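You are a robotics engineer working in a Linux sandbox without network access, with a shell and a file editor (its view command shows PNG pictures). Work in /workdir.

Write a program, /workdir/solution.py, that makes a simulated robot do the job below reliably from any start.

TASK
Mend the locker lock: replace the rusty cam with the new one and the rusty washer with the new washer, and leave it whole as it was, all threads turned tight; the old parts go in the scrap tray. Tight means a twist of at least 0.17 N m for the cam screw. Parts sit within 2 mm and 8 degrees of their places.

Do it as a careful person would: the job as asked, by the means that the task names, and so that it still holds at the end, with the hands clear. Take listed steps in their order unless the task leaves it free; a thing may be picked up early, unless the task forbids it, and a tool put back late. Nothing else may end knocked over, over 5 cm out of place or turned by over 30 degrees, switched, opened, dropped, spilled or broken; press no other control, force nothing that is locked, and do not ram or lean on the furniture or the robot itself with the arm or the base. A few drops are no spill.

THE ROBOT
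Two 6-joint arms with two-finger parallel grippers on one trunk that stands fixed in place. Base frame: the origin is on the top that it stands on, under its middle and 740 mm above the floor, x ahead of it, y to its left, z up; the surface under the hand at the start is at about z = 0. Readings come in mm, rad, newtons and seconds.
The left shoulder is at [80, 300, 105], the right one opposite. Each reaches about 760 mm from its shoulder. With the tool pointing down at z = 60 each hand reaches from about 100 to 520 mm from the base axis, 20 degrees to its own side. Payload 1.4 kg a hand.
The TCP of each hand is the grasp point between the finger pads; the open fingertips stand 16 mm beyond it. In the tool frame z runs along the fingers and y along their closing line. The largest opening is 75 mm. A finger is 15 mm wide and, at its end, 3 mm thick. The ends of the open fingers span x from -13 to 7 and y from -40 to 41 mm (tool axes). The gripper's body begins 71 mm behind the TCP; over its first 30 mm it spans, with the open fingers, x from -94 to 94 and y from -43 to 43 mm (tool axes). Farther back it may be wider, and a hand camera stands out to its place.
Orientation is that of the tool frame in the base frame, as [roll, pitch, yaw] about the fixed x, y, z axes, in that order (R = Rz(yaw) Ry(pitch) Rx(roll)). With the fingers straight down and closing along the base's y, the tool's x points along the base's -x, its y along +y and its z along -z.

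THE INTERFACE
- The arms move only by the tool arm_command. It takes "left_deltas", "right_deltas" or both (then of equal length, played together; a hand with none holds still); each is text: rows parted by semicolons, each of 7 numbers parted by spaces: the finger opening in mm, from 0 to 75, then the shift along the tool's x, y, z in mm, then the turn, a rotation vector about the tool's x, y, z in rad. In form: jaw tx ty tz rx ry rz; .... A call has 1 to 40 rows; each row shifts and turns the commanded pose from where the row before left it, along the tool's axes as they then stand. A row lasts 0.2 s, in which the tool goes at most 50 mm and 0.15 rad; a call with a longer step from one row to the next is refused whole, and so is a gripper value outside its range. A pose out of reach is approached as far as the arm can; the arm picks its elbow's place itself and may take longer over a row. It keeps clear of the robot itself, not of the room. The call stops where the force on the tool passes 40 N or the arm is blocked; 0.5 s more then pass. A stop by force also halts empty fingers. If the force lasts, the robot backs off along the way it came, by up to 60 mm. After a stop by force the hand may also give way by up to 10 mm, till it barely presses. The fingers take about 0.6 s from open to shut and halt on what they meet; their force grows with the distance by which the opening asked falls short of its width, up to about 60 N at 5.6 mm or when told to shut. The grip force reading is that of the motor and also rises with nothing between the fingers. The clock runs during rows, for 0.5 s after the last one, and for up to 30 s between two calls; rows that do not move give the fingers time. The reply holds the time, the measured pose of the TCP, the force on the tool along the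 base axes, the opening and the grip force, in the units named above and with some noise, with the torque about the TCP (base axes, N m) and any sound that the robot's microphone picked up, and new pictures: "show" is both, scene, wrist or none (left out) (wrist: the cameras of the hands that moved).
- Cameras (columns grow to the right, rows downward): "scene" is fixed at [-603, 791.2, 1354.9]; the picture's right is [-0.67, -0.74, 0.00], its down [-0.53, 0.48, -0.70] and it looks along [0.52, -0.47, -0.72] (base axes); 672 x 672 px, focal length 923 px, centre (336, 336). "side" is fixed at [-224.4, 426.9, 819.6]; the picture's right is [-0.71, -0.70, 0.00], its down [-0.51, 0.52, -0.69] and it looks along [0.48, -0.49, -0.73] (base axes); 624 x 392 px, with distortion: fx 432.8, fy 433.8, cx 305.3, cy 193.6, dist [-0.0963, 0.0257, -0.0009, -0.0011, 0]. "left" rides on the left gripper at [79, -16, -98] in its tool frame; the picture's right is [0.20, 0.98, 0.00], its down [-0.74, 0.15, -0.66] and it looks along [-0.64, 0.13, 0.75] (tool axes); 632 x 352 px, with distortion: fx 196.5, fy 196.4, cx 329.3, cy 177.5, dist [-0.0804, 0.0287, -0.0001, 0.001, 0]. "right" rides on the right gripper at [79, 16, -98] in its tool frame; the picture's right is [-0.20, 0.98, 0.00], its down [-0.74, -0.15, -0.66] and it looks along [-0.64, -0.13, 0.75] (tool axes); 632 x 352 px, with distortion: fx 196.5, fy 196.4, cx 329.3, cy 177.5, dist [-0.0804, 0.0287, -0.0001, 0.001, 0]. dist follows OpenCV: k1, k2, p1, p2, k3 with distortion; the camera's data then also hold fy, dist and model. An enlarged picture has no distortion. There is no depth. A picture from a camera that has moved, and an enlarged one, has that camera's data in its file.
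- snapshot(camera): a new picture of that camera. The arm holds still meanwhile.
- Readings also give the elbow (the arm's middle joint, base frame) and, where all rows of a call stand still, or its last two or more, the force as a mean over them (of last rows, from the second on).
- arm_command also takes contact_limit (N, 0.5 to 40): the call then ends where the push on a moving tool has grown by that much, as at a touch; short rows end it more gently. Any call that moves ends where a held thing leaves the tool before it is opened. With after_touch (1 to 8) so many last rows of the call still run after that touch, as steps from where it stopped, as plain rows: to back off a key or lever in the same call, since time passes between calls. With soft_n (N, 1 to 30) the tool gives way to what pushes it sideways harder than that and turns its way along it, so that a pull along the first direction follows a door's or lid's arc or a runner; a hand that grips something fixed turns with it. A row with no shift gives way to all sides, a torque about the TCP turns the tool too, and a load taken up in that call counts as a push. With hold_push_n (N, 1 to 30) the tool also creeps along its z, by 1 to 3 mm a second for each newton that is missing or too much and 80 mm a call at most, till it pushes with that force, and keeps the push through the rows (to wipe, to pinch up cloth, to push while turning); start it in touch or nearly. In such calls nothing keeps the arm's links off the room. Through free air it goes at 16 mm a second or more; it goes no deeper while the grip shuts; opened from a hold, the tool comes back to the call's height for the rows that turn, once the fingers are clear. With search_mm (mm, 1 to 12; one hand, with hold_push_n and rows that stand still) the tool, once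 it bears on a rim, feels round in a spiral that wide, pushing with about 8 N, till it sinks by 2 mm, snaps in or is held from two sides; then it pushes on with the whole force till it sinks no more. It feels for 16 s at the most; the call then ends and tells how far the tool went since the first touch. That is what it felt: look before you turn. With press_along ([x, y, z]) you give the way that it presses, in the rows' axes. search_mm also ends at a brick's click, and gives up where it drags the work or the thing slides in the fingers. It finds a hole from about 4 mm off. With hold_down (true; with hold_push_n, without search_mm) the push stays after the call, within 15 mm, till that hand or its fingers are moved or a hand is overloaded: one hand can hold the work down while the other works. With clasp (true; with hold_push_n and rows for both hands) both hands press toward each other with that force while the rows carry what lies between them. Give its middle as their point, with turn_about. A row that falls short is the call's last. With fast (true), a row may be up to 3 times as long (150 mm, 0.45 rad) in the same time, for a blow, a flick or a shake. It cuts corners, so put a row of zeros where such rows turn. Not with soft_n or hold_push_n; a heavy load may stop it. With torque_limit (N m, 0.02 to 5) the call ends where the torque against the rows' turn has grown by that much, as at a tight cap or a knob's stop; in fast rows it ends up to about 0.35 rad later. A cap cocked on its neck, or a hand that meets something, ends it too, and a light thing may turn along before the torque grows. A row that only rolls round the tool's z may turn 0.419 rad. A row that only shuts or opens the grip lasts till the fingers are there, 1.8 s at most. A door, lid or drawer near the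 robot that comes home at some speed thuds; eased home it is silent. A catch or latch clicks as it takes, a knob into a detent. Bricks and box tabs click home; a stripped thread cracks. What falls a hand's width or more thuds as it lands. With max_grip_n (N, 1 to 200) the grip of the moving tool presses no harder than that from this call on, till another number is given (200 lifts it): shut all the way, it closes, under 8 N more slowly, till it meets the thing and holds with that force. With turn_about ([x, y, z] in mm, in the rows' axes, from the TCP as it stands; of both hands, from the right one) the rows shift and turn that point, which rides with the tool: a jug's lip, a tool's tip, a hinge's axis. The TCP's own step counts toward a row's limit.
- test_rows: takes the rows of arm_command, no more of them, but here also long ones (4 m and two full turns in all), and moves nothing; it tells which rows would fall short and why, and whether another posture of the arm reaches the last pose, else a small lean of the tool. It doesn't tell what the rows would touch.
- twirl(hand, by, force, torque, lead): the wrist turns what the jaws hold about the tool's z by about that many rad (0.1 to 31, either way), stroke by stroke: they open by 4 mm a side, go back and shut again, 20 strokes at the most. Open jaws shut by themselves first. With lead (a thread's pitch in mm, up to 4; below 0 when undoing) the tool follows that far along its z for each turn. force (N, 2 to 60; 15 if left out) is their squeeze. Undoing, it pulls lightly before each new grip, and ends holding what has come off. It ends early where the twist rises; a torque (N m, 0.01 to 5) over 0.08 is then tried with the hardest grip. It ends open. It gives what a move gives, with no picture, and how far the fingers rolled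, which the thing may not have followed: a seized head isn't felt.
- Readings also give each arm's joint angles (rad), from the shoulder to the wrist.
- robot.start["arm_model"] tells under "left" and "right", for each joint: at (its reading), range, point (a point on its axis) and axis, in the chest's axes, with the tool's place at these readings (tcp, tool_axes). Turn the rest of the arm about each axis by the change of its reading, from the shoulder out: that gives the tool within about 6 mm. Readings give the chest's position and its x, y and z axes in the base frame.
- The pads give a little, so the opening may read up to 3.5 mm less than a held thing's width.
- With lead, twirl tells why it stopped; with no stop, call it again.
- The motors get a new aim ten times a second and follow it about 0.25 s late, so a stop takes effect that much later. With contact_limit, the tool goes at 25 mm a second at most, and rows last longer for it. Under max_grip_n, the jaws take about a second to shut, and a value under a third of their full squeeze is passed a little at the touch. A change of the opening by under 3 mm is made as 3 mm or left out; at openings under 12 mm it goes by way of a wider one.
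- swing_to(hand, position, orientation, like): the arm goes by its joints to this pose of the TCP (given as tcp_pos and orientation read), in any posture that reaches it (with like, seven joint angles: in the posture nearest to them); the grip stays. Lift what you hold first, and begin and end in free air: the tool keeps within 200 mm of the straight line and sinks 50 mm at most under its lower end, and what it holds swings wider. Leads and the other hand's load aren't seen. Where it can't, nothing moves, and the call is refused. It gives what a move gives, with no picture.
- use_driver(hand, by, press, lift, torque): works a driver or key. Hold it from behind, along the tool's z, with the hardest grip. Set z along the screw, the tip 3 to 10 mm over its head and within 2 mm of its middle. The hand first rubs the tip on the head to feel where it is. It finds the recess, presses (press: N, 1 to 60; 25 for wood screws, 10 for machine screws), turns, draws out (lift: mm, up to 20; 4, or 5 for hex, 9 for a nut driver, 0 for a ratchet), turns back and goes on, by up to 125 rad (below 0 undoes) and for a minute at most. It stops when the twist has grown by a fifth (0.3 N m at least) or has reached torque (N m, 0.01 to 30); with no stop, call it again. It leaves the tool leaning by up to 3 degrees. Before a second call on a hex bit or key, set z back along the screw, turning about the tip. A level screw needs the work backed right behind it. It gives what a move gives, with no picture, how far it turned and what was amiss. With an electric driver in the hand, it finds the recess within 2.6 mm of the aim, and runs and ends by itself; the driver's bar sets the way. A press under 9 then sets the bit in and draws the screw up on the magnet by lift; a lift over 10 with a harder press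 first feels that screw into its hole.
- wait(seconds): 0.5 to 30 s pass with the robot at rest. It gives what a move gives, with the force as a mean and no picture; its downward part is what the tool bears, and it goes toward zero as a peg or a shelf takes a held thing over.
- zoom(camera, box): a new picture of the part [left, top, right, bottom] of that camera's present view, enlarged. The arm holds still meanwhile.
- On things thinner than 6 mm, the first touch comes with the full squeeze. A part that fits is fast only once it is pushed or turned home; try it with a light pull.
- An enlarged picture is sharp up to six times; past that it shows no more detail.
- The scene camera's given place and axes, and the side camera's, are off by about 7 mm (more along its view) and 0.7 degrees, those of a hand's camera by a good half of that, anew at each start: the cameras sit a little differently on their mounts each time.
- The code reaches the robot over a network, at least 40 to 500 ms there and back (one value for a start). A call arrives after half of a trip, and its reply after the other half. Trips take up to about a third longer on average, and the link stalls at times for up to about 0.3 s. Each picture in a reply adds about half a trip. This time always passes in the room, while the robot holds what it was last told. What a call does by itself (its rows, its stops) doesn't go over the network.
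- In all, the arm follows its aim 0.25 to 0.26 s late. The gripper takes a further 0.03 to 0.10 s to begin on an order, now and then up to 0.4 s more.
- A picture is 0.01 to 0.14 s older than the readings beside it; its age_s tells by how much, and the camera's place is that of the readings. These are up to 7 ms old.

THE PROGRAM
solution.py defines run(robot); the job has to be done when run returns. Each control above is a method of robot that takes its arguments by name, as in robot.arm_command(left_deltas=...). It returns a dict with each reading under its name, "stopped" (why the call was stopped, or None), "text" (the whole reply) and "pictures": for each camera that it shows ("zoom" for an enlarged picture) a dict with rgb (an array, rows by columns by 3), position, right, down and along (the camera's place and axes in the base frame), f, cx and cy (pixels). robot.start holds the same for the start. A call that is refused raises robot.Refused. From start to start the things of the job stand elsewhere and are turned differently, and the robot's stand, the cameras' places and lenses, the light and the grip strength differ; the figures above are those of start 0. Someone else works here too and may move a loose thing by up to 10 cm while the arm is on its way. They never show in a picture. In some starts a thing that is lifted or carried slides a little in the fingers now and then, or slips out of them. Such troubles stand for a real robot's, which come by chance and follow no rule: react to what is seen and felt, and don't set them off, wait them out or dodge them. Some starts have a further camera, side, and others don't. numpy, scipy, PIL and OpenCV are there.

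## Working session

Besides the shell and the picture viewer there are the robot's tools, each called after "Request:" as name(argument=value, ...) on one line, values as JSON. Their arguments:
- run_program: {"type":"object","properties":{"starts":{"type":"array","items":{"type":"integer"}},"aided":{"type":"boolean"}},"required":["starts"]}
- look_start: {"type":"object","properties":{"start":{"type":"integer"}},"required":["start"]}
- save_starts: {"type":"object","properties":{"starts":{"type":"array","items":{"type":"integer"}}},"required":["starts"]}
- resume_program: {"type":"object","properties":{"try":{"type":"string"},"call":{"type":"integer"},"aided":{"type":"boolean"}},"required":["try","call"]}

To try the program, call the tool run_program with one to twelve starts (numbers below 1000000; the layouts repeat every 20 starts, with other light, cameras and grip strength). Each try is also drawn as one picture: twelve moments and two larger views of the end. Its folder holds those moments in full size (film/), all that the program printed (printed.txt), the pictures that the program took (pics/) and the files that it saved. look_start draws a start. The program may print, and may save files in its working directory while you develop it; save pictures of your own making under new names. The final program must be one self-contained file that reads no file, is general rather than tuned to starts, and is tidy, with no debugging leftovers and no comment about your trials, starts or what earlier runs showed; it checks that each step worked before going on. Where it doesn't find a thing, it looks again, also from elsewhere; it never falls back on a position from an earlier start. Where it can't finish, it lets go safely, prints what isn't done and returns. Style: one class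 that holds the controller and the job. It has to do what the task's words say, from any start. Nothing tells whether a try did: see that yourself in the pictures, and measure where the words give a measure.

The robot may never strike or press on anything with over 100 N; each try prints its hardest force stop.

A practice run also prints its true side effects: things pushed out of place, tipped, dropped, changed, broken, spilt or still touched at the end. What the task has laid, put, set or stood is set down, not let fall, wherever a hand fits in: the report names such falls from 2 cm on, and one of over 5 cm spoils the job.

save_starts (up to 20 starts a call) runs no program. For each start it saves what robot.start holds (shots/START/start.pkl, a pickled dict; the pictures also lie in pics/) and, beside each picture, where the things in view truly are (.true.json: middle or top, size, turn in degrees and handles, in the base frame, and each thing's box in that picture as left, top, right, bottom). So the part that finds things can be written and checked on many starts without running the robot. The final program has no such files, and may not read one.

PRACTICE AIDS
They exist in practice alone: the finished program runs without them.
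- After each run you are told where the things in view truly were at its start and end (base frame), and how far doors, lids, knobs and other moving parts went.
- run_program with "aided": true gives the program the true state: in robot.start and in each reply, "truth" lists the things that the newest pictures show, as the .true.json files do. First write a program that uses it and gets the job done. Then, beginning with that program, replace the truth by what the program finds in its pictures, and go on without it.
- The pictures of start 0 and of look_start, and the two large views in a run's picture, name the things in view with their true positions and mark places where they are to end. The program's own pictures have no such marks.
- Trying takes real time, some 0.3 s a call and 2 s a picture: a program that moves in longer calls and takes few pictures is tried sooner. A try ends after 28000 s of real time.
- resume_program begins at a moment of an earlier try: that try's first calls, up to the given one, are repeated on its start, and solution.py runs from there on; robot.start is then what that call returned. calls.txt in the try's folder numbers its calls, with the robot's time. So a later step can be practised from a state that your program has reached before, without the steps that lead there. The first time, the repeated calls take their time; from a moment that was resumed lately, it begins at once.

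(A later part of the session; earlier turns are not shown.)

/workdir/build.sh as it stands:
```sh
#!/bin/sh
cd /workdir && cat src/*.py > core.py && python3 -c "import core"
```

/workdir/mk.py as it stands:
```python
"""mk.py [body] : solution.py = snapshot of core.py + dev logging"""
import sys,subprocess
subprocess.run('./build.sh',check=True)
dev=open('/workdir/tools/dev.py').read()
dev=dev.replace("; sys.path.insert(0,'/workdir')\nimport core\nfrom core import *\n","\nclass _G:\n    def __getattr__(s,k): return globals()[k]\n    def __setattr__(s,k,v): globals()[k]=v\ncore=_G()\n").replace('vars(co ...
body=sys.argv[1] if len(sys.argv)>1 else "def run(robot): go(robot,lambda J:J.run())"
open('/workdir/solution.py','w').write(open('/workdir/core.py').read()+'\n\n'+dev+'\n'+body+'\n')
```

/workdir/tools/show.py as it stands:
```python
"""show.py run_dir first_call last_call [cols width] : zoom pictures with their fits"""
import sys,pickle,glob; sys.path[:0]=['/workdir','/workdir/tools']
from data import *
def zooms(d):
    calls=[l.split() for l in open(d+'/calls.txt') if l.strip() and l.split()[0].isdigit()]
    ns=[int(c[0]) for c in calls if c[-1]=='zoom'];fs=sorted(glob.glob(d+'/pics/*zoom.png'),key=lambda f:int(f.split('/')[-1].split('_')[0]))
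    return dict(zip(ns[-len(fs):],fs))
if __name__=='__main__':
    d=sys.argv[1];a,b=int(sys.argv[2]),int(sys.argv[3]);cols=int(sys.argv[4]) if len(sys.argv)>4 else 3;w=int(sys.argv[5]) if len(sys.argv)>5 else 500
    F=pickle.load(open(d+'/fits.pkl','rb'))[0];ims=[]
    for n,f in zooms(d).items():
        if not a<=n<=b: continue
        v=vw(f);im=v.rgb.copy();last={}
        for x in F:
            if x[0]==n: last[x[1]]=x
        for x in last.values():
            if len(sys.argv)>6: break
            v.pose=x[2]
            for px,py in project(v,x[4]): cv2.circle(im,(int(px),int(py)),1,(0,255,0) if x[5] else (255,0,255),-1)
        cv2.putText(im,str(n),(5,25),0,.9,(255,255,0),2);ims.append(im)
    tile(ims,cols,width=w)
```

```bash
cd /workdir; cat src/70_screw.py
```

```text
    # -- turning the screw

    def see_cam(self, guess, radius, screw_height=None):
        """The pose of the cam on the lock, by a close look of the right hand, and the picture."""
        for wider in (0, 15, 30):
            view = self.look(self.right, apply(guess, (9, 0, 0)), 44 + 1.6 * (radius + wider))
            if screw_height is not None:
                view.screens.append(silhouette(view, apply(guess @ shift(z=screw_height), SCREW.head)))
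            pose = search(view, STACK, guess, radius + wider)
            if pose is not None:
                return pose, view
        return None, view

    @staticmethod
    def over(thing, heading, height):
        """The tool pose that has the fingertips at a height over a thing."""
        return thing @ shift(z=height) @ reaching(heading - yaw_of(thing))

    def map_lock(self):
        """Measure the lock all along a stroke, as the readings' error changes with the wrist's turn."""
        hand = self.right
        for _ in range(3):
            lock, self.ring = level(self.places["lock"]), {}
            headings = self.bearing(hand, lock[:3, 3]) + np.linspace(STROKE, -STROKE, 5)
            self.make_room(hand)
            self.travel(hand, self.over(lock, headings[0], 50), jaw=50)
            lock = self.locate(hand, "lock", lock, 40)
            for heading in headings:
                if lock is not None:
                    self.play(hand, self.orbit(lambda _: lock, heading, 22))
                    lock = self.ring[heading] = self.see_cam(lock, 12)[0]
            if lock is not None:
                self.places["lock"] = hand.lock = self.ring[headings[2]]
                self.places["door"] = level(hand.lock)
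                return
            self.find(hand, "lock")
        raise Unfinished("the lock isn't to be seen from close by")

    def lock_at(self, heading):
        headings = sorted(self.ring)
        share = np.interp(heading, headings, range(len(headings)))
        index = min(int(share), len(headings) - 2)
        return blend(self.ring[headings[index]], self.ring[headings[index + 1]], share - index)

    def heading(self, hand, pose):
        """Which way a tool pose faces, within half a turn of the arm's own direction."""
        bearing = self.bearing(hand, pose[:3, 3])
        return bearing + wrap(yaw_of(pose) + 180 - bearing)

    def orbit(self, lock_at, heading, height):
        """The right hand's way round the lock's axis to a heading, at a height over the cam."""
        hand = self.right
        first = self.heading(hand, hand.command)
        path = self.line(hand, self.over(lock_at(first), first, height))
        for between in np.linspace(first, heading, int(abs(heading - first) / 7.5) + 2)[1:]:
            path += self.line(hand, self.over(lock_at(between), between, height), start=path[-1])
        return path

    def twist(self, turn, pull=0, step=7.5, **limits):
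        """Turn the gripped screw by so many degrees (undoing if above 0), aiming mm above its thread.

        Tells how far the hand turned, how far it rose beyond the thread's lead, and if the twist stopped it.
        """
        hand = self.right
        first = self.heading(hand, hand.pose)
        grip = inverse(self.lock_at(first)) @ hand.pose

        def threaded(angle):
            return self.lock_at(first + angle) @ shift(z=PITCH * angle / 360) @ spin(z=angle) @ grip

        path = [hand.aim]
        for angle in np.linspace(0, turn, int(abs(turn) / step) + 2)[1:]:
            path += self.line(hand, shift(z=pull) @ threaded(angle), start=path[-1])
        stopped = self.play(hand, path[1:], **limits)
        turned = self.heading(hand, hand.pose) - first
        return Record(turned=turned, rise=(hand.pose - threaded(turned))[2, 3],
                      resisted="torque" in (stopped or "") and hand.width > 7)

    def see_screw(self, guess, height):
        """The pose of the screw that stands in the lock, or None, and its height over the cam."""
        cam, view = self.see_cam(guess, 5, height)
        if cam is None:
            return None, height
        view.screens.pop()
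        starts = [cam @ shift(z=max(height + more, 0)) for more in (0, -.8, .8, -1.6, 1.6)]
        screw = measure(view, SCREW, starts, least=.4, slack=(.15, .15, 1, .1, .1, .1), reach=.5)
        return screw, (height if screw is None else (inverse(cam) @ screw)[2, 3])

    def pinch_head(self, screw, heading):
        """Shut the right hand on the head of a standing screw. Tells whether it has it."""
        hand = self.right
        for higher in (0, .8):
            if not self.trim(hand, self.over(screw, heading, HEAD_GRIP + higher), (1.2, 1.2, .55, 2.5)):
                break
            self.set_jaw(hand, 0, max_grip_n=FULL_GRIP)
            width = hand.width
            if 7.5 < width < HEAD_WIDTH:
                return True
            self.set_jaw(hand, 24)
            if width < HEAD_WIDTH:
                break
        return False

    def grip_screw(self, heading, height):
        """Take the head of the screw that stands in the lock. Gives the screw's height."""
        for _ in range(5):
            self.play(self.right, self.orbit(self.lock_at, heading, height + 10), jaw=24)
            screw, height = self.see_screw(self.lock_at(heading), height)
            if screw is not None and self.pinch_head(screw, heading):
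                return height
        raise Unfinished("the screw's head can't be gripped")

    def unscrew(self):
        """Undo the screw stroke by stroke under a light pull, until it comes away in the fingers."""
        hand, height = self.right, 0
        for _ in range(30):
            height = self.grip_screw(min(self.ring), height)
            stroke = self.twist(2 * STROKE, pull=14)
            if stroke.rise > 4 and hand.width > 7:
                hand.held = Record(name="screw", width=HEAD_WIDTH, pose=inverse(HEAD_HOLD))
                return
            if hand.width > 7:
                self.twist(-15, pull=8)
                height += PITCH * (stroke.turned - 15) / 360
            self.set_jaw(hand, 24)
        raise Unfinished("the screw doesn't come out")

    def screw_in(self, height):
        """Turn the screw in stroke by stroke until it bears on the cam, and then tighten it."""
        for _ in range(20):
            run_up = RUN_UP * (height < .6)
            height = self.grip_screw(max(self.ring) - run_up, height)
            if run_up:
                self.twist(run_up)
            stroke = self.twist(-2 * STROKE, pull=-2, torque_limit=SNUG)
            self.set_jaw(self.right, 24)
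            if (stroke.resisted and height < 1.2 or height < -.2) and self.tighten():
                return
            height = max(0, height + PITCH * (stroke.turned + run_up) / 360)
        raise Unfinished("the screw doesn't get tight")

    def tighten(self):
        """Turn the screw slowly onto its seat. Tells whether it withstood the twist that is asked for."""
        for torque in TIGHT:
            self.grip_screw(np.median(list(self.ring)), 0)
            back = self.twist(RUN_UP).turned
            stroke = self.twist(-RUN_UP - 28, pull=-3, step=2, torque_limit=torque)
            self.set_jaw(self.right, 24)
            if stroke.resisted and back + stroke.turned < 12:
                return True
        return False

    # -- carrying the screw

    def see_held_screw(self, also=None):
        """Measure the held screw anew. Gives its pose, None if it is gone, and the picture."""
        hand = self.right
        middle = apply(hand.pose @ hand.held.pose, (0, 0, -5))
        view = self.look(hand, middle, 40) if also is None else self.look(hand, (middle + also) / 2, 52)
        if hand.width < 6:
            return None, view
        starts = [hand.pose @ inverse(HEAD_HOLD) @ shift(x, 0, 2.5) @ spin(y=tilt) @ shift(z=-2.5)
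                  for x in np.arange(-6, 4.6, .75) for tilt in (0, -9, 9, -18, 18)]
        screw = measure(view, HELD_SCREW, starts, least=.5, slack=(1, 1, .2, 1, 4, .01), reach=.5)
        if screw is None:
            starts = [start @ shift(z=-1.5) for start in starts] + [hand.pose @ hand.held.pose]
            screw = measure(view, HELD_SCREW, starts, least=.5, slack=(2, 2, 1.5, 6, 10, .01), reach=1)
        if screw is not None:
            hand.held.pose = inverse(hand.pose) @ screw
            view.screens.append(silhouette(view, apply(screw, SCREW.hull), 4))
        return screw, view

    def see_hole(self, shape, guess, radius):
        """Measure the held screw and the thing with the hole beneath it. Gives the latter, or None."""
        screw, view = self.see_held_screw(guess[:3, 3])
        if screw is None:
            return None
        return search(view, shape, guess, radius, yaws=(-4, 0, 4), heights=(-radius / 3, 0, radius / 3),
                      least=.5, slack=(4, 4, 3, 1, 1, 2))

    def follow_hole(self, shape, guess):
        """Measure the thing with the hole again, while the screw is close over it."""
        hand = self.right
        view = self.look(hand, guess[:3, 3], 52)
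        view.screens.append(silhouette(view, apply(hand.pose @ hand.held.pose, SCREW.hull), 8))
        seen = search(view, shape, guess, 4, yaws=(0,), heights=(-1.5, 0, 1.5), least=.5,
                      slack=(3, 3, 2, .7, .7, 1.5))
        return guess if seen is None or np.linalg.norm((seen - guess)[:3, 3]) > 4.5 else seen

    def over_hole(self, hole, heading, height):
        """The tool pose that holds the screw upright with its tip at a height over a hole."""
        tip = hole @ shift(z=height) @ spin(z=heading - yaw_of(hole))
        return self.holding_at(self.right, tip @ inverse(SCREW_TIP))

    def lower_screw(self, shape, hole, heading):
        """Steer the held screw's tip into a hole by sight. Tells whether it is in."""
        hand = self.right
        for height, radius in ((20, 12), (9, 6)):
            self.glide(hand, self.over_hole(hole, heading, height))
            hole = self.see_hole(shape, hole, radius)
            if hole is None:
                return False
        tip = hand.held.pose @ SCREW_TIP
        self.trim(hand, self.over_hole(hole, heading, 3), (.8, .8, 1, 3), 3, point=tip)
        for aim in AIMS:
            presses, before = 0, np.inf
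            for _ in range(12):
                if not self.holds(hand):
                    return False
                hole = self.follow_hole(shape, hole)
                target = hole @ spin(z=heading - yaw_of(hole)) @ shift(*aim)
                *aside, height = (inverse(target) @ hand.pose @ tip)[:3, 3]
                aside = np.linalg.norm(aside)
                if aside < 2.5 and height < (-2.1 if presses < 5 else -1):
                    return True
                if presses > (2 if height > -.6 else 4):
                    break
                presses += bool(presses or height < -.6 or (aside < .55 and height < 2.2))
                hover = np.clip(height + .5, 1.2, 2.1) if aside > max(.55, .75 * before) else 1.2
                goal, before = self.over_hole(target, heading, height - 1.5 if presses else hover), aside
                self.trim(hand, goal, (.25, .25, .6, 4), 1, height > 2, tip)
        return False

    def start_thread(self):
        """Put the held screw in the spindle and turn it until it withstands a pull."""
        hand, heading = self.right, max(self.ring)
        for _ in range(6):
            self.keep_screw()
            self.make_room(hand)
            self.travel(hand, self.over_hole(self.lock_at(heading), heading, 40))
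            if self.lower_screw(OPEN_LOCK, self.lock_at(heading), heading):
                self.twist(-2 * STROKE, pull=-9)
                self.play(hand, [hand.joints])
                before = hand.pose
                self.rise(hand, 14)
                if (hand.pose - before)[2, 3] < 5 or hand.width < 6:
                    self.let_go(hand, 24)
                    return
            self.rise(hand, 20)
        raise Unfinished("the screw's thread doesn't catch")

    @staticmethod
    def on_flange(screw, heading, lean):
        return shift(*apply(screw, (0, 0, .5))) @ spin(z=heading) @ spin(y=180 - lean) @ FLANGE_HOLD

    def screw_grip(self, screw, heading, lean):
        """The tool pose on a standing screw's head, or on a toppled one's flange from the head's side."""
        if screw[2, 2] > UPRIGHT:
            return self.over(screw, heading, HEAD_GRIP)
        tip = heading if screw[2, 2] < -UPRIGHT else np.degrees(np.arctan2(-screw[1, 2], -screw[0, 2]))
        if abs(wrap(heading - tip)) < 90:
            return self.on_flange(screw, tip, lean)
        return self.on_flange(screw, tip + 180, -lean)

    def plan_heading(self, pose_at):
        """The heading that gives the right hand's best pose at the screw, or None if none will do."""
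        hand, obstacles = self.right, self.obstacles(self.right, "screw")
        costs = {heading: self.awkwardness(hand, pose_at(heading), 24, obstacles)
                 for heading in self.bearing(hand, pose_at(0)[:3, 3]) + np.arange(-105, 106, 15)}
        for heading in sorted(costs, key=costs.get):
            pose = pose_at(heading)
            if (tilt_of(pose) < 15 or costs[heading] < RELAY_COST) and self.within_reach(hand, pose, 8):
                return heading
        return None

    def block(self):
        return self.places["board"] @ shift(*BLOCK_AT, 12)

    def at_block(self, heading):
        return self.over(level(self.block()), heading, HEAD_GRIP)

    def go_to_block(self):
        """Bring the right hand over the block, wherever it now is. Gives its pose and the heading."""
        hand = self.right
        for _ in range(4):
            heading, known = self.plan_heading(self.at_block), self.places["board"]
            if heading is None:
                break
            self.make_room(hand)
            self.travel(hand, shift(z=68) @ self.at_block(heading))
            board = self.locate(hand, "board", known, 40)
            if board is None:
                self.find(hand, "board")
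            elif np.linalg.norm((board - known)[:2, 3]) < 20:
                self.see_door(hand, self.block())
                return self.block(), heading
        raise Unfinished("the block for the screw can't be reached")

    def park_screw(self):
        """Stand the screw in the block, which frees the right hand."""
        hand = self.right
        for _ in range(5):
            self.keep_screw()
            block, heading = self.go_to_block()
            if self.lower_screw(BLOCK, block, heading):
                before = hand.pose
                self.play(hand, self.line(hand, shift(z=-17) @ before, step=3, start=hand.joints))
                if (before - hand.pose)[2, 3] > 4 and self.holds(hand):
                    self.let_go(hand, 24)
                    self.screw_parked = True
                    return
            self.failed.append(self.at_block(heading))
            self.rise(hand, 20)
        raise Unfinished("the screw doesn't go into the block")

    def close_in(self, grip):
        """Bring the open right hand just over a grip on the loose screw. Gives the screw's pose, or None."""
        hand, screw = self.right, self.places["screw"]
        self.failed.append(grip(screw))
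        self.make_room(hand)
        self.travel(hand, shift(z=43) @ grip(screw), jaw=24)
        screw = self.locate(hand, "screw", screw, 24)
        if screw is not None:
            self.glide(hand, shift(z=28) @ grip(screw))
        for height in (18, 8):
            if screw is not None:
                self.trim(hand, shift(z=height) @ grip(screw), (1.5, 1.5, 1.5, 2), 5)
                screw = self.locate(hand, "screw", screw, 6)
        return screw

    def upend(self, screw, grip):
        """Pinch a toppled screw's flange, lean the hand the other way and set the screw down again."""
        hand, swung = self.right, partial(self.on_flange, screw, lean=np.degrees(np.arcsin(grip[2, 0])))
        heading = self.plan_heading(swung)
        if heading is not None and self.trim(hand, grip, (1, 1, .6, 2.5)):
            self.set_jaw(hand, 0, max_grip_n=FULL_GRIP)
            self.rise(hand, 20)
            self.travel(hand, shift(z=25) @ swung(heading))
            self.glide(hand, shift(z=20) @ swung(heading))
            self.play(hand, self.line(hand, shift(z=-6) @ swung(heading), step=1.5))
        self.let_go(hand, 24)

    def take_screw(self):
        """Take the screw by its head, from the block or from wherever it has slipped to."""
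        hand = self.right
        if self.screw_parked:
            self.places["screw"], self.screw_parked = self.go_to_block()[0], False
        for _ in range(14):
            hand.held = None
            self.set_jaw(hand, 24)
            self.find(hand, "screw")
            self.see_door(hand, self.places["screw"])
            for lean in (FLANGE_LEAN, 0):
                heading = self.plan_heading(partial(self.screw_grip, self.places["screw"], lean=lean))
                if heading is not None:
                    break
            else:
                break
            grip = partial(self.screw_grip, heading=heading, lean=lean)
            screw = self.close_in(grip)
            if screw is not None and screw[2, 2] < UPRIGHT:
                self.upend(screw, grip(screw))
            elif screw is not None and self.pinch_head(screw, heading):
                hand.held = Record(name="screw", width=HEAD_WIDTH, pose=inverse(HEAD_HOLD))
                self.rise(hand, HOVER)
                if self.holds(hand):
                    return
        raise Unfinished("the screw can't be taken up")

    def keep_screw(self):
        held = self.right.held
        if held and held.name == "screw" and not self.holds(self.right):
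            self.take_screw()
```

```bash
cd /workdir; cat src/75_parts.py src/78_seat.py src/90_job.py
```

```text
    # -- planning

    def obstacles(self, hand, name):
        found = [(np.eye(4), MAST), (self.places["door"], DOOR), (self.places["board"], FITTINGS),
                 (self.places["tray"], TRAY_WALLS)]
        if name == "new washer":
            found.append((self.places["board"] @ shift(24.5, 25, 11), CAM_BOX))
        if name == "screw":
            found.append((level(self.lock_for(hand)) @ shift(z=2), CAM_BOX))
        return [(inverse(pose @ shift(*top)), np.array([length, width]) / 2, radius)
                for pose, boxes in found for top, length, width, radius in boxes]

    def lock_for(self, hand):
        return self.places["lock"] if hand.lock is None else hand.lock

    def awkwardness(self, hand, pose, opening, obstacles):
        """What speaks against a tool pose: a lean, a far-turned wrist, things close by, a failed try."""
        roll = abs(self.heading(hand, pose) - self.bearing(hand, pose[:3, 3]))
        slope = np.degrees(np.arcsin(pose[2, 1]))
        cost = (tilt_of(pose) / 9) ** 2 + (slope / 7) ** 2 + (roll / 70) ** 4
        for other in self.failed:
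            way = self.miss(pose, other)
            cost += 9 * np.exp(-np.linalg.norm(way[3:]) / .4 - (np.linalg.norm(way[:3]) / 60) ** 2)
        points = apply(pose, hand_points(opening))
        for obstacle in obstacles:
            gap = np.maximum(*gaps(points, obstacle)).min()
            cost += 12 * np.exp(-max(gap, -6) / 3) + 2 * np.exp(-max(gap, 0) / 15) + 5 * max(-6 - gap, 0)
        return cost

    def within_reach(self, hand, pose, slack):
        """Whether the arm takes a pose with so many mm to spare, and without meeting the robot's feet."""
        outward = spin(z=self.bearing(hand, pose[:3, 3]))[:3, 0]
        above = shift(*outward * slack) @ shift(z=HOVER) @ pose
        if not all(self.posture(hand, each, .08)[1] for each in (pose, above)):
            return False
        for away in self.from_feet(hand, pose):
            closer = shift(*away / np.linalg.norm(away) * -slack / 4) @ pose
            way = [*np.linspace(hand.aim, self.overhead(hand, pose), 6)[1:],
                   *(self.posture(hand, shift(z=z) @ closer)[0] for z in (HOVER + 10, -slack))]
            probe = Record(command=hand.command, jaw=hand.jaw)
            rows = ";".join(self.row(probe, self.forward(hand, joints)[0]) for joints in way)
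            if "fall short" in self.robot.test_rows(**{hand.name + "_deltas": rows})["text"]:
                return False
        return True

    def best(self, options, slacks):
        """The cheapest option whose poses are all within its hand's reach, or None.

        Among options of a like cost, those with reach to spare go first.
        """
        for slack, option in sorted(product(slacks, options),
                                    key=lambda each: (each[1].cost // RELAY_COST, -each[0], each[1].cost)):
            if all(self.within_reach(option.hand, pose, slack) for pose in option.poses[::-1]):
                return Record(**vars(option), slack=slack)
        return None

    def grips(self, hand, name, toll=0):
        """The ways for a hand to take a part. A new part that can't be fitted so must be taken twice."""
        shape, part, obstacles = THINGS[name][0], self.places[name], self.obstacles(hand, name)
        seats = [self.lock_for(hand) @ spin(z=yaw) for yaw in range(0, 360, shape.period)]
        mounted, new = self.on_lock(part), name in NEW_PARTS
        depth = (MOUNTED[name] if mounted and not new else shape).depth + 1.2 * (tilt_of(part) > 10)
        stances = [(lean, 0) for lean in LEANS] + STEEP_GRIPS * (not mounted)
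        for (heading, offset, width, cost), (lean, short) in product(shape.grips, stances):
            grip = shift(offset, 0, -depth) @ spin(z=heading) @ shift(-short) @ reaching(0, lean)
            pose = part @ grip
            more, play = min((self.awkwardness(hand, pose, width + play, obstacles) + 14 / play, play)
                             for play in (14, 7))
            cost += more + mounted * (lean / 7.5) ** 2 + 3 * short
            option = partial(Record, hand=hand, grip=grip, width=width, opening=width + play)
            if cost < HOPELESS:
                yield option(cost=toll + cost + RELAY_COST * new, poses=[pose])
            if cost < HOPELESS and new and lean in LEANS:
                costs = [self.awkwardness(hand, seat @ grip, width, ()) + 3 * (lean / 15) ** 4 for seat in seats]
                yield option(cost=toll + cost + min(costs), poses=[pose, seats[np.argmin(costs)] @ grip])

    def drops(self, hand, place, middle=(0, 0, 16)):
        """The ways to lay a part, whose middle is given in the tool frame, in the tray or on the board."""
        obstacles = [(inverse(shift(*top)), np.zeros(2), radius) for top, _, _, radius in MAST]
        taken = self.laid + [self.places[name][:3, 3] for name in NEW_PARTS]
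        for spot, turn, lean in product(SPOTS[place], (-80, -40, 0, 40, 80), LEANS):
            point = apply(self.places[place], spot)
            pose = shift(*point) @ reaching(self.bearing(hand, point) + turn, lean)
            pose = shift(*(point - apply(pose, middle))[:2]) @ pose
            crowded = sum(8 * np.exp(-np.linalg.norm((point - other)[:2]) / 30) for other in taken)
            yield Record(cost=self.awkwardness(hand, pose, 40, obstacles) + crowded + abs(spot[1]) / 12,
                         hand=hand, poses=[pose], point=point)

    def drags(self, hand, name):
        """The ways for a hand to slide a part out of a tight spot; none if it lies in the open."""
        obstacles = self.obstacles(hand, name)
        middle = apply(self.places[name], (*THINGS[name][0].face.mean(0), 0))
        if self.on_lock(self.places[name]) or room(middle[None], obstacles)[0] > 30:
            return
        way = max(prism(arc(1), 0), key=lambda each: room(middle + np.outer(range(0, 41, 10), each), obstacles).sum())
        for turn, lean, lead in product(range(-120, 121, 20), (0, 10, 20, 30, 40), (5, 11)):
            start = shift(*middle + lead * way) @ reaching(self.bearing(hand, middle) + turn, lean)
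            poses = [start, shift(*40 * way) @ start]
            yield Record(hand=hand, poses=poses,
                         cost=sum(self.awkwardness(hand, pose, 0, obstacles) for pose in poses) + lead / 5)

    def choose_grip(self, name):
        """The best grip of either hand. The right one may have to put the screw away, which counts."""
        options = []
        for hand in self.hands:
            if hand.held and self.plan_heading(self.at_block) is None:
                continue
            toll = PARKING_COST * bool(hand.held)
            if name in NEW_PARTS:
                toll += PARKING_COST * (hand.lock is None)
            else:
                drop = self.best(self.drops(hand, "tray"), (15,))
                toll += RELAY_COST if drop is None else drop.cost
            options += self.grips(hand, name, toll)
        plan = self.best(options, (15, 4))
        if plan is None:
            raise Unfinished(f"the {name} is out of reach")
        return plan

    # -- carrying parts

    def see_held(self, hand, also=None):
        """Measure the held plate anew. Gives its pose, None if it is gone, and the picture."""
        held = hand.held
        shape, guess = THINGS[held.name][0], hand.pose @ held.pose
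        middle = apply(guess, (*shape.face.mean(0), 0))
        if also is None:
            view = self.look(hand, middle - (0, 0, 6), 58)
        else:
            view = self.look(hand, (middle + also) / 2, 76)
        if hand.width < held.width - 6:
            return None, view
        guess = hand.pose @ held.pose
        pose = measure(view, shape, [guess], least=.75, reach=1.2, slack=(3, 3, 3, 6, 6, 6))
        if pose is None:
            ranked = candidates(view, shape, None, guess, 8, (-12, 0, 12))
            starts = [each @ spin(*tilt) for _, each in ranked for tilt in ((0, 0), *arc(16)[:-1:12])]
            starts += [hand.pose @ shift(z=15) @ spin(y=pivot) @ shift(z=-15) @ held.pose
                       for pivot in range(-48, 49, 12)]
            pose = measure(view, shape, starts)
        if pose is not None:
            held.pose = inverse(hand.pose) @ pose
        return pose, view

    def pick(self, plan, name):
        """Take a cam or washer by its rim. Tells whether it is in the fingers."""
        hand = plan.hand
        self.make_room(hand)
        self.travel(hand, shift(z=HOVER + 10) @ plan.poses[0], jaw=60)
        if self.locate(hand, name, self.places[name], 40) is None:
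            return False
        if np.linalg.norm((self.places[name] - self.places["board"])[:2, 3]) < 130:
            self.locate(hand, "board", self.places["board"], 40)
        self.see_door(hand, self.places[name])
        plan = self.best(self.grips(hand, name), (min(8, plan.slack), 0))
        if plan is None:
            return False
        above = shift(z=HOVER) @ plan.poses[0]
        if np.linalg.norm(self.miss(hand.command, above)[3:]) > .5:
            self.travel(hand, above)
            if self.locate(hand, name, self.places[name], 15) is None:
                return False
        self.glide(hand, shift(z=18) @ self.places[name] @ plan.grip, jaw=plan.opening)
        for height, play, tries in ((7, 1.5, 12), (.8, .7, 8), (0, .45, 7)):
            if height == 0:
                self.set_jaw(hand, plan.width + 5)
            part = self.locate(hand, name, self.places[name], 7)
            if part is None or not self.trim(hand, part @ shift(z=height) @ plan.grip, (1, 1, play, 1.5), tries,
                                             learn=height > 1):
                self.failed.append(plan.poses[0])
                return False
        if hand.lock is None and name in OLD_PARTS and not self.failed:
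            hand.lock = part @ shift(z=3 * (name == "rusty washer"))
        self.set_jaw(hand, 0, max_grip_n=PLATE_GRIP)
        if -6 < hand.width - plan.width < 0:
            hand.held = Record(name=name, width=plan.width, pose=inverse(plan.grip))
            if tilt_of(plan.grip) > max(LEANS) + 1:
                self.play(hand, self.line(hand, hand.pose @ shift(z=-HOVER), step=6, start=hand.joints))
            self.rise(hand, HOVER)
            if self.holds(hand):
                return True
        self.failed.append(plan.poses[0])
        self.let_go(hand, plan.opening)
        return False

    def drag_clear(self, name):
        """Press on a part that lies in a tight spot with the shut fingertips, and slide it into the open."""
        plan = self.best([way for hand in self.hands if not hand.held for way in self.drags(hand, name)], (8, 0))
        if plan is None:
            return
        hand, known = plan.hand, self.places[name]
        self.make_room(hand)
        self.travel(hand, shift(z=HOVER) @ plan.poses[0], jaw=60)
        part = self.locate(hand, name, known, 40)
        if part is not None and np.linalg.norm((part - known)[:2, 3]) < 20:
            start, end = (shift(*(part - known)[:3, 3]) @ pose for pose in plan.poses)
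            self.glide(hand, shift(z=14) @ start, jaw=0)
            self.trim(hand, shift(z=3) @ start, (1.5, 1.5, 1.5, 3), 6)
            path = self.line(hand, shift(z=-12) @ start, step=3, start=hand.joints)
            self.play(hand, path + self.line(hand, shift(z=-12) @ end, step=3, start=path[-1]))
            self.rise(hand, HOVER)
            self.set_jaw(hand, 60)
            self.failed = []
        self.find(hand, name)

    def fetch(self, name):
        """Get a cam or washer into the fingers of the better hand. Gives that hand."""
        for _ in range(12):
            if len(self.failed) > 1:
                with suppress(Unfinished):
                    self.drag_clear(name)
            plan = self.choose_grip(name)
            if plan.hand.held:
                self.park_screw()
                continue
            try:
                if self.pick(plan, name):
                    return plan.hand
            except Unfinished:
                self.failed.append(plan.poses[0])
            self.find(plan.hand, name)
        raise Unfinished(f"the {name} can't be picked up")

    def lay_down(self, hand, place):
        """Lay the held part in the tray or on the board. Tells whether it got there."""
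        middle = apply(hand.held.pose, (*THINGS[hand.held.name][0].face.mean(0), 0))
        for _ in range(4):
            plan, known = self.best(self.drops(hand, place, middle), (15, 4)), self.places[place]
            if plan is None:
                return False
            self.make_room(hand)
            self.travel(hand, shift(z=70) @ plan.poses[0])
            seen = self.locate(hand, place, known, 40)
            if seen is None:
                self.find(hand, place)
            elif np.linalg.norm((seen - known)[:2, 3]) < 40:
                plan = self.best(self.drops(hand, place, middle), (5, 0)) or plan
                break
        else:
            raise Unfinished(f"the {place} isn't to be seen from close by")
        self.glide(hand, shift(z=62) @ plan.poses[0])
        if not self.holds(hand):
            return False
        self.play(hand, self.line(hand, shift(z=-8) @ plan.poses[0], step=8))
        arrived = self.holds(hand)
        self.laid.append(plan.point)
        self.let_go(hand, hand.held.width + 10)
        return arrived

    def in_tray(self, name):
        local = inverse(self.places["tray"]) @ self.places[name]
        return abs(local[0, 3]) < 62 and abs(local[1, 3]) < 52 and local[2, 3] < -5

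    def regain(self, hand, name):
        """Set aside a part that the hand couldn't deliver, or let it be lost, and find it again."""
        if self.holds(hand) and not self.lay_down(hand, "board") and self.holds(hand):
            raise Unfinished(f"there is no place for the {name}")
        hand.held = None
        self.set_jaw(hand, 60)
        self.find(hand, name)

    # -- seating a plate

    @staticmethod
    def holding_at(hand, pose):
        """The tool pose that puts the held thing at a pose."""
        return pose @ inverse(hand.held.pose)

    def plan_seating(self, hand, shape):
        """Choose among the turns in which the held plate fits the spindle. Tells whether one will do."""
        lock, part = self.lock_for(hand), hand.held.pose
        poses = [lock @ spin(z=yaw) @ inverse(part) for yaw in range(0, 360, shape.period)]
        for pose in sorted(poses, key=lambda each: self.awkwardness(hand, each, 30, ())):
            if tilt_of(pose) < max(LEANS) + 5 and self.within_reach(hand, pose, 0):
                hand.held.pose = inverse(pose) @ lock
                return True
        return False

    def see_beneath(self, hand, also=None):
        """Measure the held plate. Gives its pose or None, and the picture of what shows past it."""
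        part, view = self.see_held(hand, also)
        if part is not None:
            view.screens.append(plate_screen(view, part, THINGS[hand.held.name][0].outline))
        return part, view

    @staticmethod
    def see_spindle(view, shape, guess):
        """The pose of the spindle's end, by what shows in the held plate's hole and past its rim, or None.

        Under a washer too little shows to tell the height, so the guess has to give that.
        """
        lock, play = (LOCK_WITH_WASHER, 1) if shape is CAM else (BARE_LOCK, .01)
        starts = [guess @ shift(x, y) for x, y in product((-3, 0, 3), repeat=2)]
        for each in (SPINDLE, lock):
            starts += [pose for _, pose in candidates(view, each, None, guess, 7, (-3, 0, 3), (0, -2 * play))[:3]]
        return measure(view, lock, starts, share=.1, slack=(3, 3, play, .3, .3, 1.5), reach=1.2)

    def steer_on(self, hand, shape, lock):
        """Nudge the held plate about on the spindle's end until it sinks. Gives the lock as last seen."""
        before, blind = np.inf, 0
        for _ in range(14):
            part, view = self.see_beneath(hand)
            if part is None or blind > 4 or (height := (inverse(lock) @ part)[2, 3]) < .7:
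                break
            end = lock if shape is CAM else lock @ shift(z=min(height - ON_SPINDLE, 1))
            seen, aside = self.see_spindle(view, shape, end), np.inf
            blind = blind + 1 if seen is None else 0
            if seen is not None:
                lock, end = seen @ inverse(end) @ lock, seen
                aside, height = np.linalg.norm((inverse(lock) @ part)[:2, 3]), (inverse(lock) @ part)[2, 3]
            if max(aside, before) < .45 and height < ON_SPINDLE:
                break
            stuck = max(.7, .75 * before) < aside
            before = np.inf if stuck else aside
            goal = end @ shift(z=np.clip(height, ON_SPINDLE, ON_SPINDLE + 1.4) + .4 if stuck else ON_SPINDLE - 1.1)
            self.trim(hand, self.holding_at(hand, goal), (.15, .15, .45, 2), 1, False, hand.held.pose)
        return lock

    def press_home(self, hand, depth):
        """Push the held plate down. Tells whether the square then keeps it from turning and shows in its hole."""
        pressed, yaws = shift(z=-13 - depth) @ hand.pose @ hand.held.pose, []
        self.play(hand, self.line(hand, self.holding_at(hand, pressed), step=3, start=hand.joints))
        for turn in (-12, 12, 2):
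            self.play(hand, self.line(hand, self.holding_at(hand, pressed @ spin(z=turn))))
            yaws.append(yaw_of(inverse(pressed) @ hand.pose @ hand.held.pose))
        part, view = self.see_held(hand)
        if part is None or yaws[1] - yaws[0] > 19:
            return False
        tips = apply(inverse(hand.held.pose), [(-4.2, 0, 16), (7, 0, 16)])[:, 2].min()
        spindle = part @ shift(z=depth or min(0, tips + 3))
        bore = search(view, BORE, spindle, 2, yaws=(0,), heights=(0,), least=.5, slack=(2, 2, *[.01] * 4))
        return bore is not None and np.linalg.norm((inverse(spindle) @ bore)[:2, 3]) < .9

    def see_lock(self, hand, lock):
        """Measure the lock past the held plate. None if either isn't to be seen."""
        cam = THINGS[hand.held.name][0] is CAM
        radius = 30 if hand.lock is None else 12
        for clear in (22, -22, 0) if cam and hand.held.pose[0, 0] > .5 else (0, 18, -18):
            self.glide(hand, self.holding_at(hand, lock @ shift(0, clear, 40)))
            part, view = self.see_beneath(hand, apply(lock, (0, 0, -8 if cam else -20)))
            if part is None:
                return None
            seen = search(view, LOCK_WITH_WASHER if cam else BARE_LOCK, lock, radius, yaws=(0,),
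                          heights=np.linspace(-radius, radius, 3) / 4, least=.5,
                          slack=np.array([4, 4, 2, 1, 1, 1.5]) * radius / 12)
            if seen is not None:
                return seen
        return None

    def seat(self, hand):
        """Put the held plate on the spindle. Tells whether it lies there."""
        shape = THINGS[hand.held.name][0]
        lock = self.lock_for(hand)
        if not self.plan_seating(hand, shape):
            return False
        self.travel(hand, self.holding_at(hand, shift(z=40) @ lock))
        for _ in range(3):
            lock = self.see_lock(hand, lock)
            if lock is None:
                return False
            for _ in range(2):
                self.glide(hand, self.holding_at(hand, lock @ shift(z=14)))
                for height, tolerance, tries in ((5, (.6, .6, 1, 1), 6), (2.5, (.4, .4, .5, 2), 1)):
                    goal = self.holding_at(hand, lock @ shift(z=height))
                    self.trim(hand, goal, tolerance, tries, tries > 1, hand.held.pose)
                lock = self.steer_on(hand, shape, lock)
                if self.press_home(hand, 3 * (shape is WASHER)):
                    self.let_go(hand, hand.held.width + 12)
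                    return True
                blocked = (inverse(lock) @ hand.pose @ hand.held.pose)[2, 3]
                lock = lock @ shift(z=np.clip(blocked + 1 - ON_SPINDLE, -3, 3))
                self.rise(hand, 20)
                if not self.holds(hand):
                    return False
        return False

    # -- the job

    def get_ready(self):
        names = ["tray", "new cam", "new washer", "board", "lock"]
        for hand in self.hands:
            self.make_room(hand)
            self.calibrate(hand)
            names = self.spot(hand, names)
        if names:
            self.survey(names, self.right)
        self.map_lock()

    def scrap(self, name):
        """Take an old part off the lock and lay it in the tray."""
        known = self.right.lock if self.left.lock is None else self.left.lock
        self.places[name] = known @ shift(z=-3 * (name == "rusty washer"))
        for _ in range(5):
            hand = self.fetch(name)
            if self.lay_down(hand, "tray"):
                self.find(hand, "tray")
            else:
                self.regain(hand, name)
            if self.in_tray(name):
                return
        raise Unfinished(f"the {name} doesn't get into the tray")

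    def fit_new(self, name):
        """Put a new part on the spindle."""
        for _ in range(5):
            hand = self.fetch(name)
            if self.seat(hand):
                return
            self.regain(hand, name)
        raise Unfinished(f"the {name} doesn't go onto the spindle")

    def put_screw_back(self):
        if self.screw_parked:
            self.take_screw()
        self.start_thread()
        self.screw_in(5.5)

    def inspect(self):
        """See that the new cam lies as the old one did, under a screw that is down."""
        heading = np.median(list(self.ring))
        self.play(self.right, self.orbit(self.lock_at, heading, 22), jaw=50)
        cam = self.see_cam(self.lock_at(heading), 5, 0)[0]
        if cam is None or abs(yaw_of(inverse(self.lock_at(heading)) @ cam)) > 8:
            raise Unfinished("the cam doesn't lie as it did")

    def withdraw(self):
        """Set down whatever is still held and take both hands out of the way."""
        for hand in sorted(self.hands, key=lambda each: each.pose[1, 3] * each.side):
            with suppress(Unfinished, self.robot.Refused):
                if self.holds(hand) and hand.held.name == "screw":
                    self.park_screw()
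                elif self.holds(hand):
                    self.lay_down(hand, "board")
            with suppress(Unfinished, self.robot.Refused):
                if self.holds(hand):
                    self.play(hand, self.line(hand, shift(z=-hand.pose[2, 3]) @ hand.pose), contact_limit=6)
                self.set_jaw(hand, max(hand.width + 10, 24))
                self.park(hand)

    def run(self):
        steps = [("find the parts", self.get_ready),
                 ("take the screw out", self.unscrew),
                 *[(f"scrap the {name}", partial(self.scrap, name)) for name in OLD_PARTS],
                 *[(f"fit the {name}", partial(self.fit_new, name)) for name in NEW_PARTS],
                 ("put the screw back and tighten it", self.put_screw_back),
                 ("check the lock", self.inspect)]
        try:
            while steps:
                self.failed = []
                steps[0][1]()
                steps.pop(0)
            print("Done: the lock is mended and the old parts are in the tray.")
        except (Unfinished, self.robot.Refused) as trouble:
            print(f"Stopped, as {trouble}. Not done: {'; '.join(name for name, _ in steps)}.")
        self.withdraw()


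def run(robot):
    LockRepair(robot).run()
```

```bash
cd /workdir; cat tools/dev.py tools/seg.sh tools/pick.py
```

```text
import sys,pickle,glob,os,traceback; sys.path.insert(0,'/workdir')
import core
from core import *
np.set_printoptions(precision=2,suppress=True,linewidth=200)
LOG=open('log.txt','w')
def log(*a): print(*a,file=LOG,flush=True)
class Counted:
    def __init__(s,robot,n=0): s.r=robot;s.n=n;s.start=robot.start;s.Refused=robot.Refused;s.last=robot.start;s.truth={}
    def __getattr__(s,name):
        f=getattr(s.r,name)
        def call(**kw):
            r=f(**kw);s.n+=1
            if 'time_s' in r: s.last=r
            for t in r.get('truth',[]): s.truth[t['name']]=t
            if r.get('stopped'): log(s.n,'STOP',r['stopped'][:110])
            for l in r.get('text','').split('\n'):
                if 'sound' in l or 'heard' in l or 'out of reach' in l: log(s.n,'SOUND',l[:170])
            return r
        return call
NAMES={id(v):k for k,v in vars(core).items() if isinstance(v,Record)}
FITS=[];CUR=[None]
_measure=core.measure
def measure(view,shape,starts,colour=None,least=.55,**o):
    got=[];_fit=core.fit
    def fit(*a,**k): got.append(_fit(*a,**k));return got[-1]
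    core.fit=fit
    try: r=_measure(view,shape,starts,colour,least,**o)
    finally: core.fit=_fit
    b=max(got,key=lambda f:f.score);J=CUR[0];n=NAMES.get(id(shape),'?')
    FITS.append((view.n,n,view.pose,b.pose,apply(b.pose,shown_edges(view,shape,b.pose)[:,:3]),r is not None))
    log(view.n,'  fit',n,'OK' if r is not None else 'NO',f'{b.score:.2f} {b.share:.2f}',b.pose[:3,3],f'yaw {yaw_of(b.pose):.1f}',np.degrees(b.pose[:2,2]).round(1))
    return r
core.measure=measure
class Dev(LockRepair):
    def __init__(s,robot,resume=None):
        CUR[0]=s;s.nudges=[]
        if resume is None: super().__init__(Counted(robot))
        else:
            d=pickle.load(open(resume,'rb'));n=d.pop('n');s.__dict__.update(d);s.robot=Counted(robot,n);s.nudges=[]
            for h in s.hands: h.limits=np.array(pickle.load(open('/workdir/shots/0/start.pkl','rb'))['arm_model'][h.name]['range'])[JOINTS]+(.015,-.015)
    def mark(s,name):
        d={k:v for k,v in s.__dict__.items() if k not in('robot','nudges')};d['n']=s.robot.n
        pickle.dump(d,open(name+'.pkl','wb'));log(s.robot.n,'MARK',name,s.robot.last['time_s'])
    def look(s,*a,**k):
        v=super().look(*a,**k);v.n=s.robot.n;return v
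    def nudge(s,hand,step,learn=True):
        q=hand.joints;b=hand.breakaway.copy();r=super().nudge(hand,step,learn);s.nudges.append((hand.name,step,hand.joints-q,b,learn));return r
    def trim(s,hand,goal,*a,**k):
        n=s.robot.n;P=k.get('point',FINGERTIPS);e0=s.miss(hand.pose@P,goal@P);r=super().trim(hand,goal,*a,**k);e=s.miss(hand.pose@P,goal@P)
        if k.get('tries',1)==0: return r
        log(s.robot.n,'  trim',r,s.robot.n-n,e0[:3].round(1),'->',e[:3],np.degrees(e[3:]).round(1));return r
    def say(s,*a):
        log(s.robot.n,*a)
    def true(s,*names):
        return [(n,s.robot.truth[n]['centre'],s.robot.truth[n]['yaw'],s.robot.truth[n]['tilt']) for n in names if n in s.robot.truth]
    def done(s): pickle.dump((FITS,s.nudges),open('fits.pkl','wb'))
def traced(name):
    def f(s,*a,**k):
        r=getattr(LockRepair,name)(s,*a,**k)
        log(s.robot.n,name,[x if isinstance(x,(str,int)) else round(x,2) if isinstance(x,float) else getattr(x,'name','.') for x in a],'->',r if isinstance(r,(str,bool,float,int,np.bool_)) else '','w',s.left.width,s.right.width,'t',s.robot.last['time_s']);return r
    setattr(Dev,name,f)
for n in ('calibrate','map_lock','pick','lay_down','let_go','seat','lower_screw','start_thread','screw_in','tighten','find','regain','survey','pinch_head','upend','withdraw','in_tray','drag_clear'): traced(n)
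def marked(name):
    def f(s,*a):
        r=getattr(LockRepair,name)(s,*a);s.mark('_'.join([name,*a]).replace(' ','_'));return r
    setattr(Dev,name,f)
for n in ('get_ready','unscrew','scrap','fit_new','park_screw','take_screw','start_thread'): marked(n)
def twist(s,turn,*a,**k):
    h=s.right;r=LockRepair.twist(s,turn,*a,**k)
    log(s.robot.n,'  twist',turn,k,'did',round(r.turned,1),'rise',round(r.rise,1),'w',h.width,s.robot.last['right_ft_torque'][2],s.robot.last['right_grasp_force'],'RESISTED' if r.resisted else '');return r
Dev.twist=twist
def see_screw(s,*a):
    r=LockRepair.see_screw(s,*a);log(s.robot.n,'  screw height',round(r[1],2),s.true('cam screw','new cam'));return r
Dev.see_screw=see_screw
def follow_hole(s,shape,g):
    r=LockRepair.follow_hole(s,shape,g);h=s.right;f=r@spin(z=s.heading(h,h.pose)-yaw_of(r));log(s.robot.n,'  tip',(inverse(f)@h.pose@h.held.pose@SCREW_TIP)[:3,3].round(1));return r
Dev.follow_hole=follow_hole
def steer_on(s,hand,shape,lock):
    n=s.robot.n;s.steer=[];s._h=hand;lock=LockRepair.steer_on(s,hand,shape,lock)
    log(s.robot.n,'  steer',hand.name,round(tilt_of(hand.pose)),(s.robot.n-n+1)//2,' '.join(s.steer),'z',round((inverse(lock)@hand.pose@hand.held.pose)[2,3],1),s.true(hand.held.name));return lock
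Dev.steer_on=steer_on
def see_spindle(J,view,shape,guess):
    r=LockRepair.see_spindle(view,shape,guess);h=J._h;p=h.pose@h.held.pose
    J.steer.append('none' if r is None else '%.1f,%.1f,%.1f'%tuple((inverse(r@spin(z=J.heading(h,h.pose)-yaw_of(r)))@p)[:3,3]))
    return r
Dev.see_spindle=see_spindle
def press_home(s,hand,depth):
    ys=[];_play=s.play
    def play(*a,**k): r=_play(*a,**k);ys.append(round(yaw_of(hand.pose),1));return r
    s.play=play
    try: r=LockRepair.press_home(s,hand,depth)
    finally: del s.play
    log(s.robot.n,'press_home',r,ys,s.true(hand.held.name),s.robot.last[hand.name+'_wrist_force'],'t',s.robot.last['time_s']);return r
Dev.press_home=press_home
def best(s,options,slacks):
    p=LockRepair.best(s,options,slacks)
    if p is not None and len(p.poses)==2 and not hasattr(p,'grip'): log(s.robot.n,'  dragplan',p.hand.name,round(p.cost,1),p.poses[0][:3,3],(p.poses[1]-p.poses[0])[:2,3],round(yaw_of(p.poses[0])),round(tilt_of(p.poses[0])))
    if p is None or hasattr(p,'grip'): log(s.robot.n,'  plan',p and f"{p.hand.name} cost {p.cost:.1f} h{wrap(yaw_of(p.grip)+180)%360:.0f} l{tilt_of(p.grip):.0f} open {p.opening} slack {p.slack}")
    return p
Dev.best=best
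_sr=core.search_red
def search_red(view,shape,guess):
    r=_sr(view,shape,guess);log(view.n,'  red',None if r is None else (r[:3,3].round(1),round(yaw_of(r))))
    p=guess if r is None else r;FITS.append((view.n,'TRAY',view.pose,p,apply(p,shown_edges(view,shape,p)[:,:3]),r is not None));return r
core.search_red=search_red
_U=core.Unfinished
_U.__init__=lambda s,*a:(Exception.__init__(s,*a),log('UNFINISHED',*a,[f.name for f in traceback.extract_stack()[-8:-1]]))[0]
def go(robot,body,resume=None):
    J=Dev(robot,resume)
    try: body(J)
    except Exception: print(traceback.format_exc()[-700:])
    finally: J.done()
#!/bin/bash
awk -v a=$2 -v b=$3 '$1>=a && $1<=b' /workdir/runs/$1/log.txt | cut -c1-${4:-130} | sed 's/np.float64//g; s/  */ /g'
"""pick.py run cols width n n n ... : chosen zoom pictures with their fits"""
import sys,pickle; sys.path[:0]=['/workdir','/workdir/tools']
from data import *
from show import zooms
d='/workdir/runs/'+sys.argv[1];F=pickle.load(open(d+'/fits.pkl','rb'))[0];Z=zooms(d);ims=[]
for n in map(int,sys.argv[4:]):
    v=vw(Z[n]);im=v.rgb.copy();last={}
    for x in F:
        if x[0]==n: last[x[1]]=x
    for x in last.values():
        v.pose=x[2]
        for px,py in project(v,x[4])[::2]: cv2.circle(im,(int(px),int(py)),1,(0,255,0) if x[5] else (255,0,255),-1)
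    cv2.putText(im,str(n),(5,25),0,.9,(255,255,0),2);ims.append(im)
tile(ims,int(sys.argv[2]),width=int(sys.argv[3]))
```

```bash
cd /workdir; ls runs | tail -15; ls runs/063_start125/*.pkl; python3 mk.py "def run(robot): go(robot, lambda J: (setattr(J,'failed',[]), [setattr(h,'breakaway',BREAKAWAY.copy()) for h in J.hands], J.scrap('rusty washer')), '/workdir/runs/063_start125/scrap_rusty_cam.pkl')"; tail -3 solution.py
```

```text
062_start113
062_start118
062_start119
063_start121
063_start122
063_start123
063_start125
063_start126
063_start127
063_start128
063_start131
063_start133
063_start139
064_start127
065_start127
runs/063_start125/fit_new_new_cam.pkl
runs/063_start125/fit_new_new_washer.pkl
runs/063_start125/fits.pkl
runs/063_start125/get_ready.pkl
runs/063_start125/park_screw.pkl
runs/063_start125/scrap_rusty_cam.pkl
runs/063_start125/scrap_rusty_washer.pkl
runs/063_start125/start_thread.pkl
runs/063_start125/take_screw.pkl
runs/063_start125/unscrew.pkl
    finally: J.done()

def run(robot): go(robot, lambda J: (setattr(J,'failed',[]), [setattr(h,'breakaway',BREAKAWAY.copy()) for h in J.hands], J.scrap('rusty washer')), '/workdir/runs/063_start125/scrap_rusty_cam.pkl')
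```

Request:
resume_program(try="063_start125", call=198)

```text
start 125: the program ran to its end; ended at 585 s after 96 calls; force stops 0; side effects: none; picture: runs/066_start125/film.png
truly, at the start (base frame, mm): new washer middle [218.0, 0.0, 10.0], turned 21.0 degrees; new cam middle [175.0, -29.0, 18.0], turned -62.0 degrees; cam screw middle [300.0, -190.0, 57.0], turned -90.0 degrees; rusty cam middle [300.0, -179.0, 58.0], turned -90.0 degrees; rusty washer middle [300.0, -190.0, 55.0], turned -90.0 degrees; scrap tray top [235.0, 135.0, 4.0], turned -110.0 degrees; leaflet middle [578.0, -308.0, 133.0], turned -103.0 degrees; red scrap tray middle [235.0, 135.0, 15.0], turned -110.0 degrees; cross screwdriver middle [371.0, -60.0, 15.0], turned -81.0 degrees; spares board middle [213.0, -48.0, 10.0], turned -62.0 degrees
truly, at the end (base frame, mm): new washer middle [218.0, 0.0, 10.0], turned 21.0 degrees; new cam middle [175.0, -29.0, 18.0], turned -62.0 degrees; cam screw middle [243.0, -31.0, 18.0], turned 62.0 degrees; rusty cam middle [221.0, 108.0, 6.0], turned -22.0 degrees; rusty washer middle [245.0, 160.0, 6.0], turned -67.0 degrees; scrap tray top [233.0, 131.0, 4.0], turned -110.0 degrees; red scrap tray middle [233.0, 131.0, 15.0], turned -110.0 degrees; spares board middle [213.0, -48.0, 10.0], turned -62.0 degrees; cross screwdriver middle [371.0, -60.0, 15.0], turned -81.0 degrees
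```

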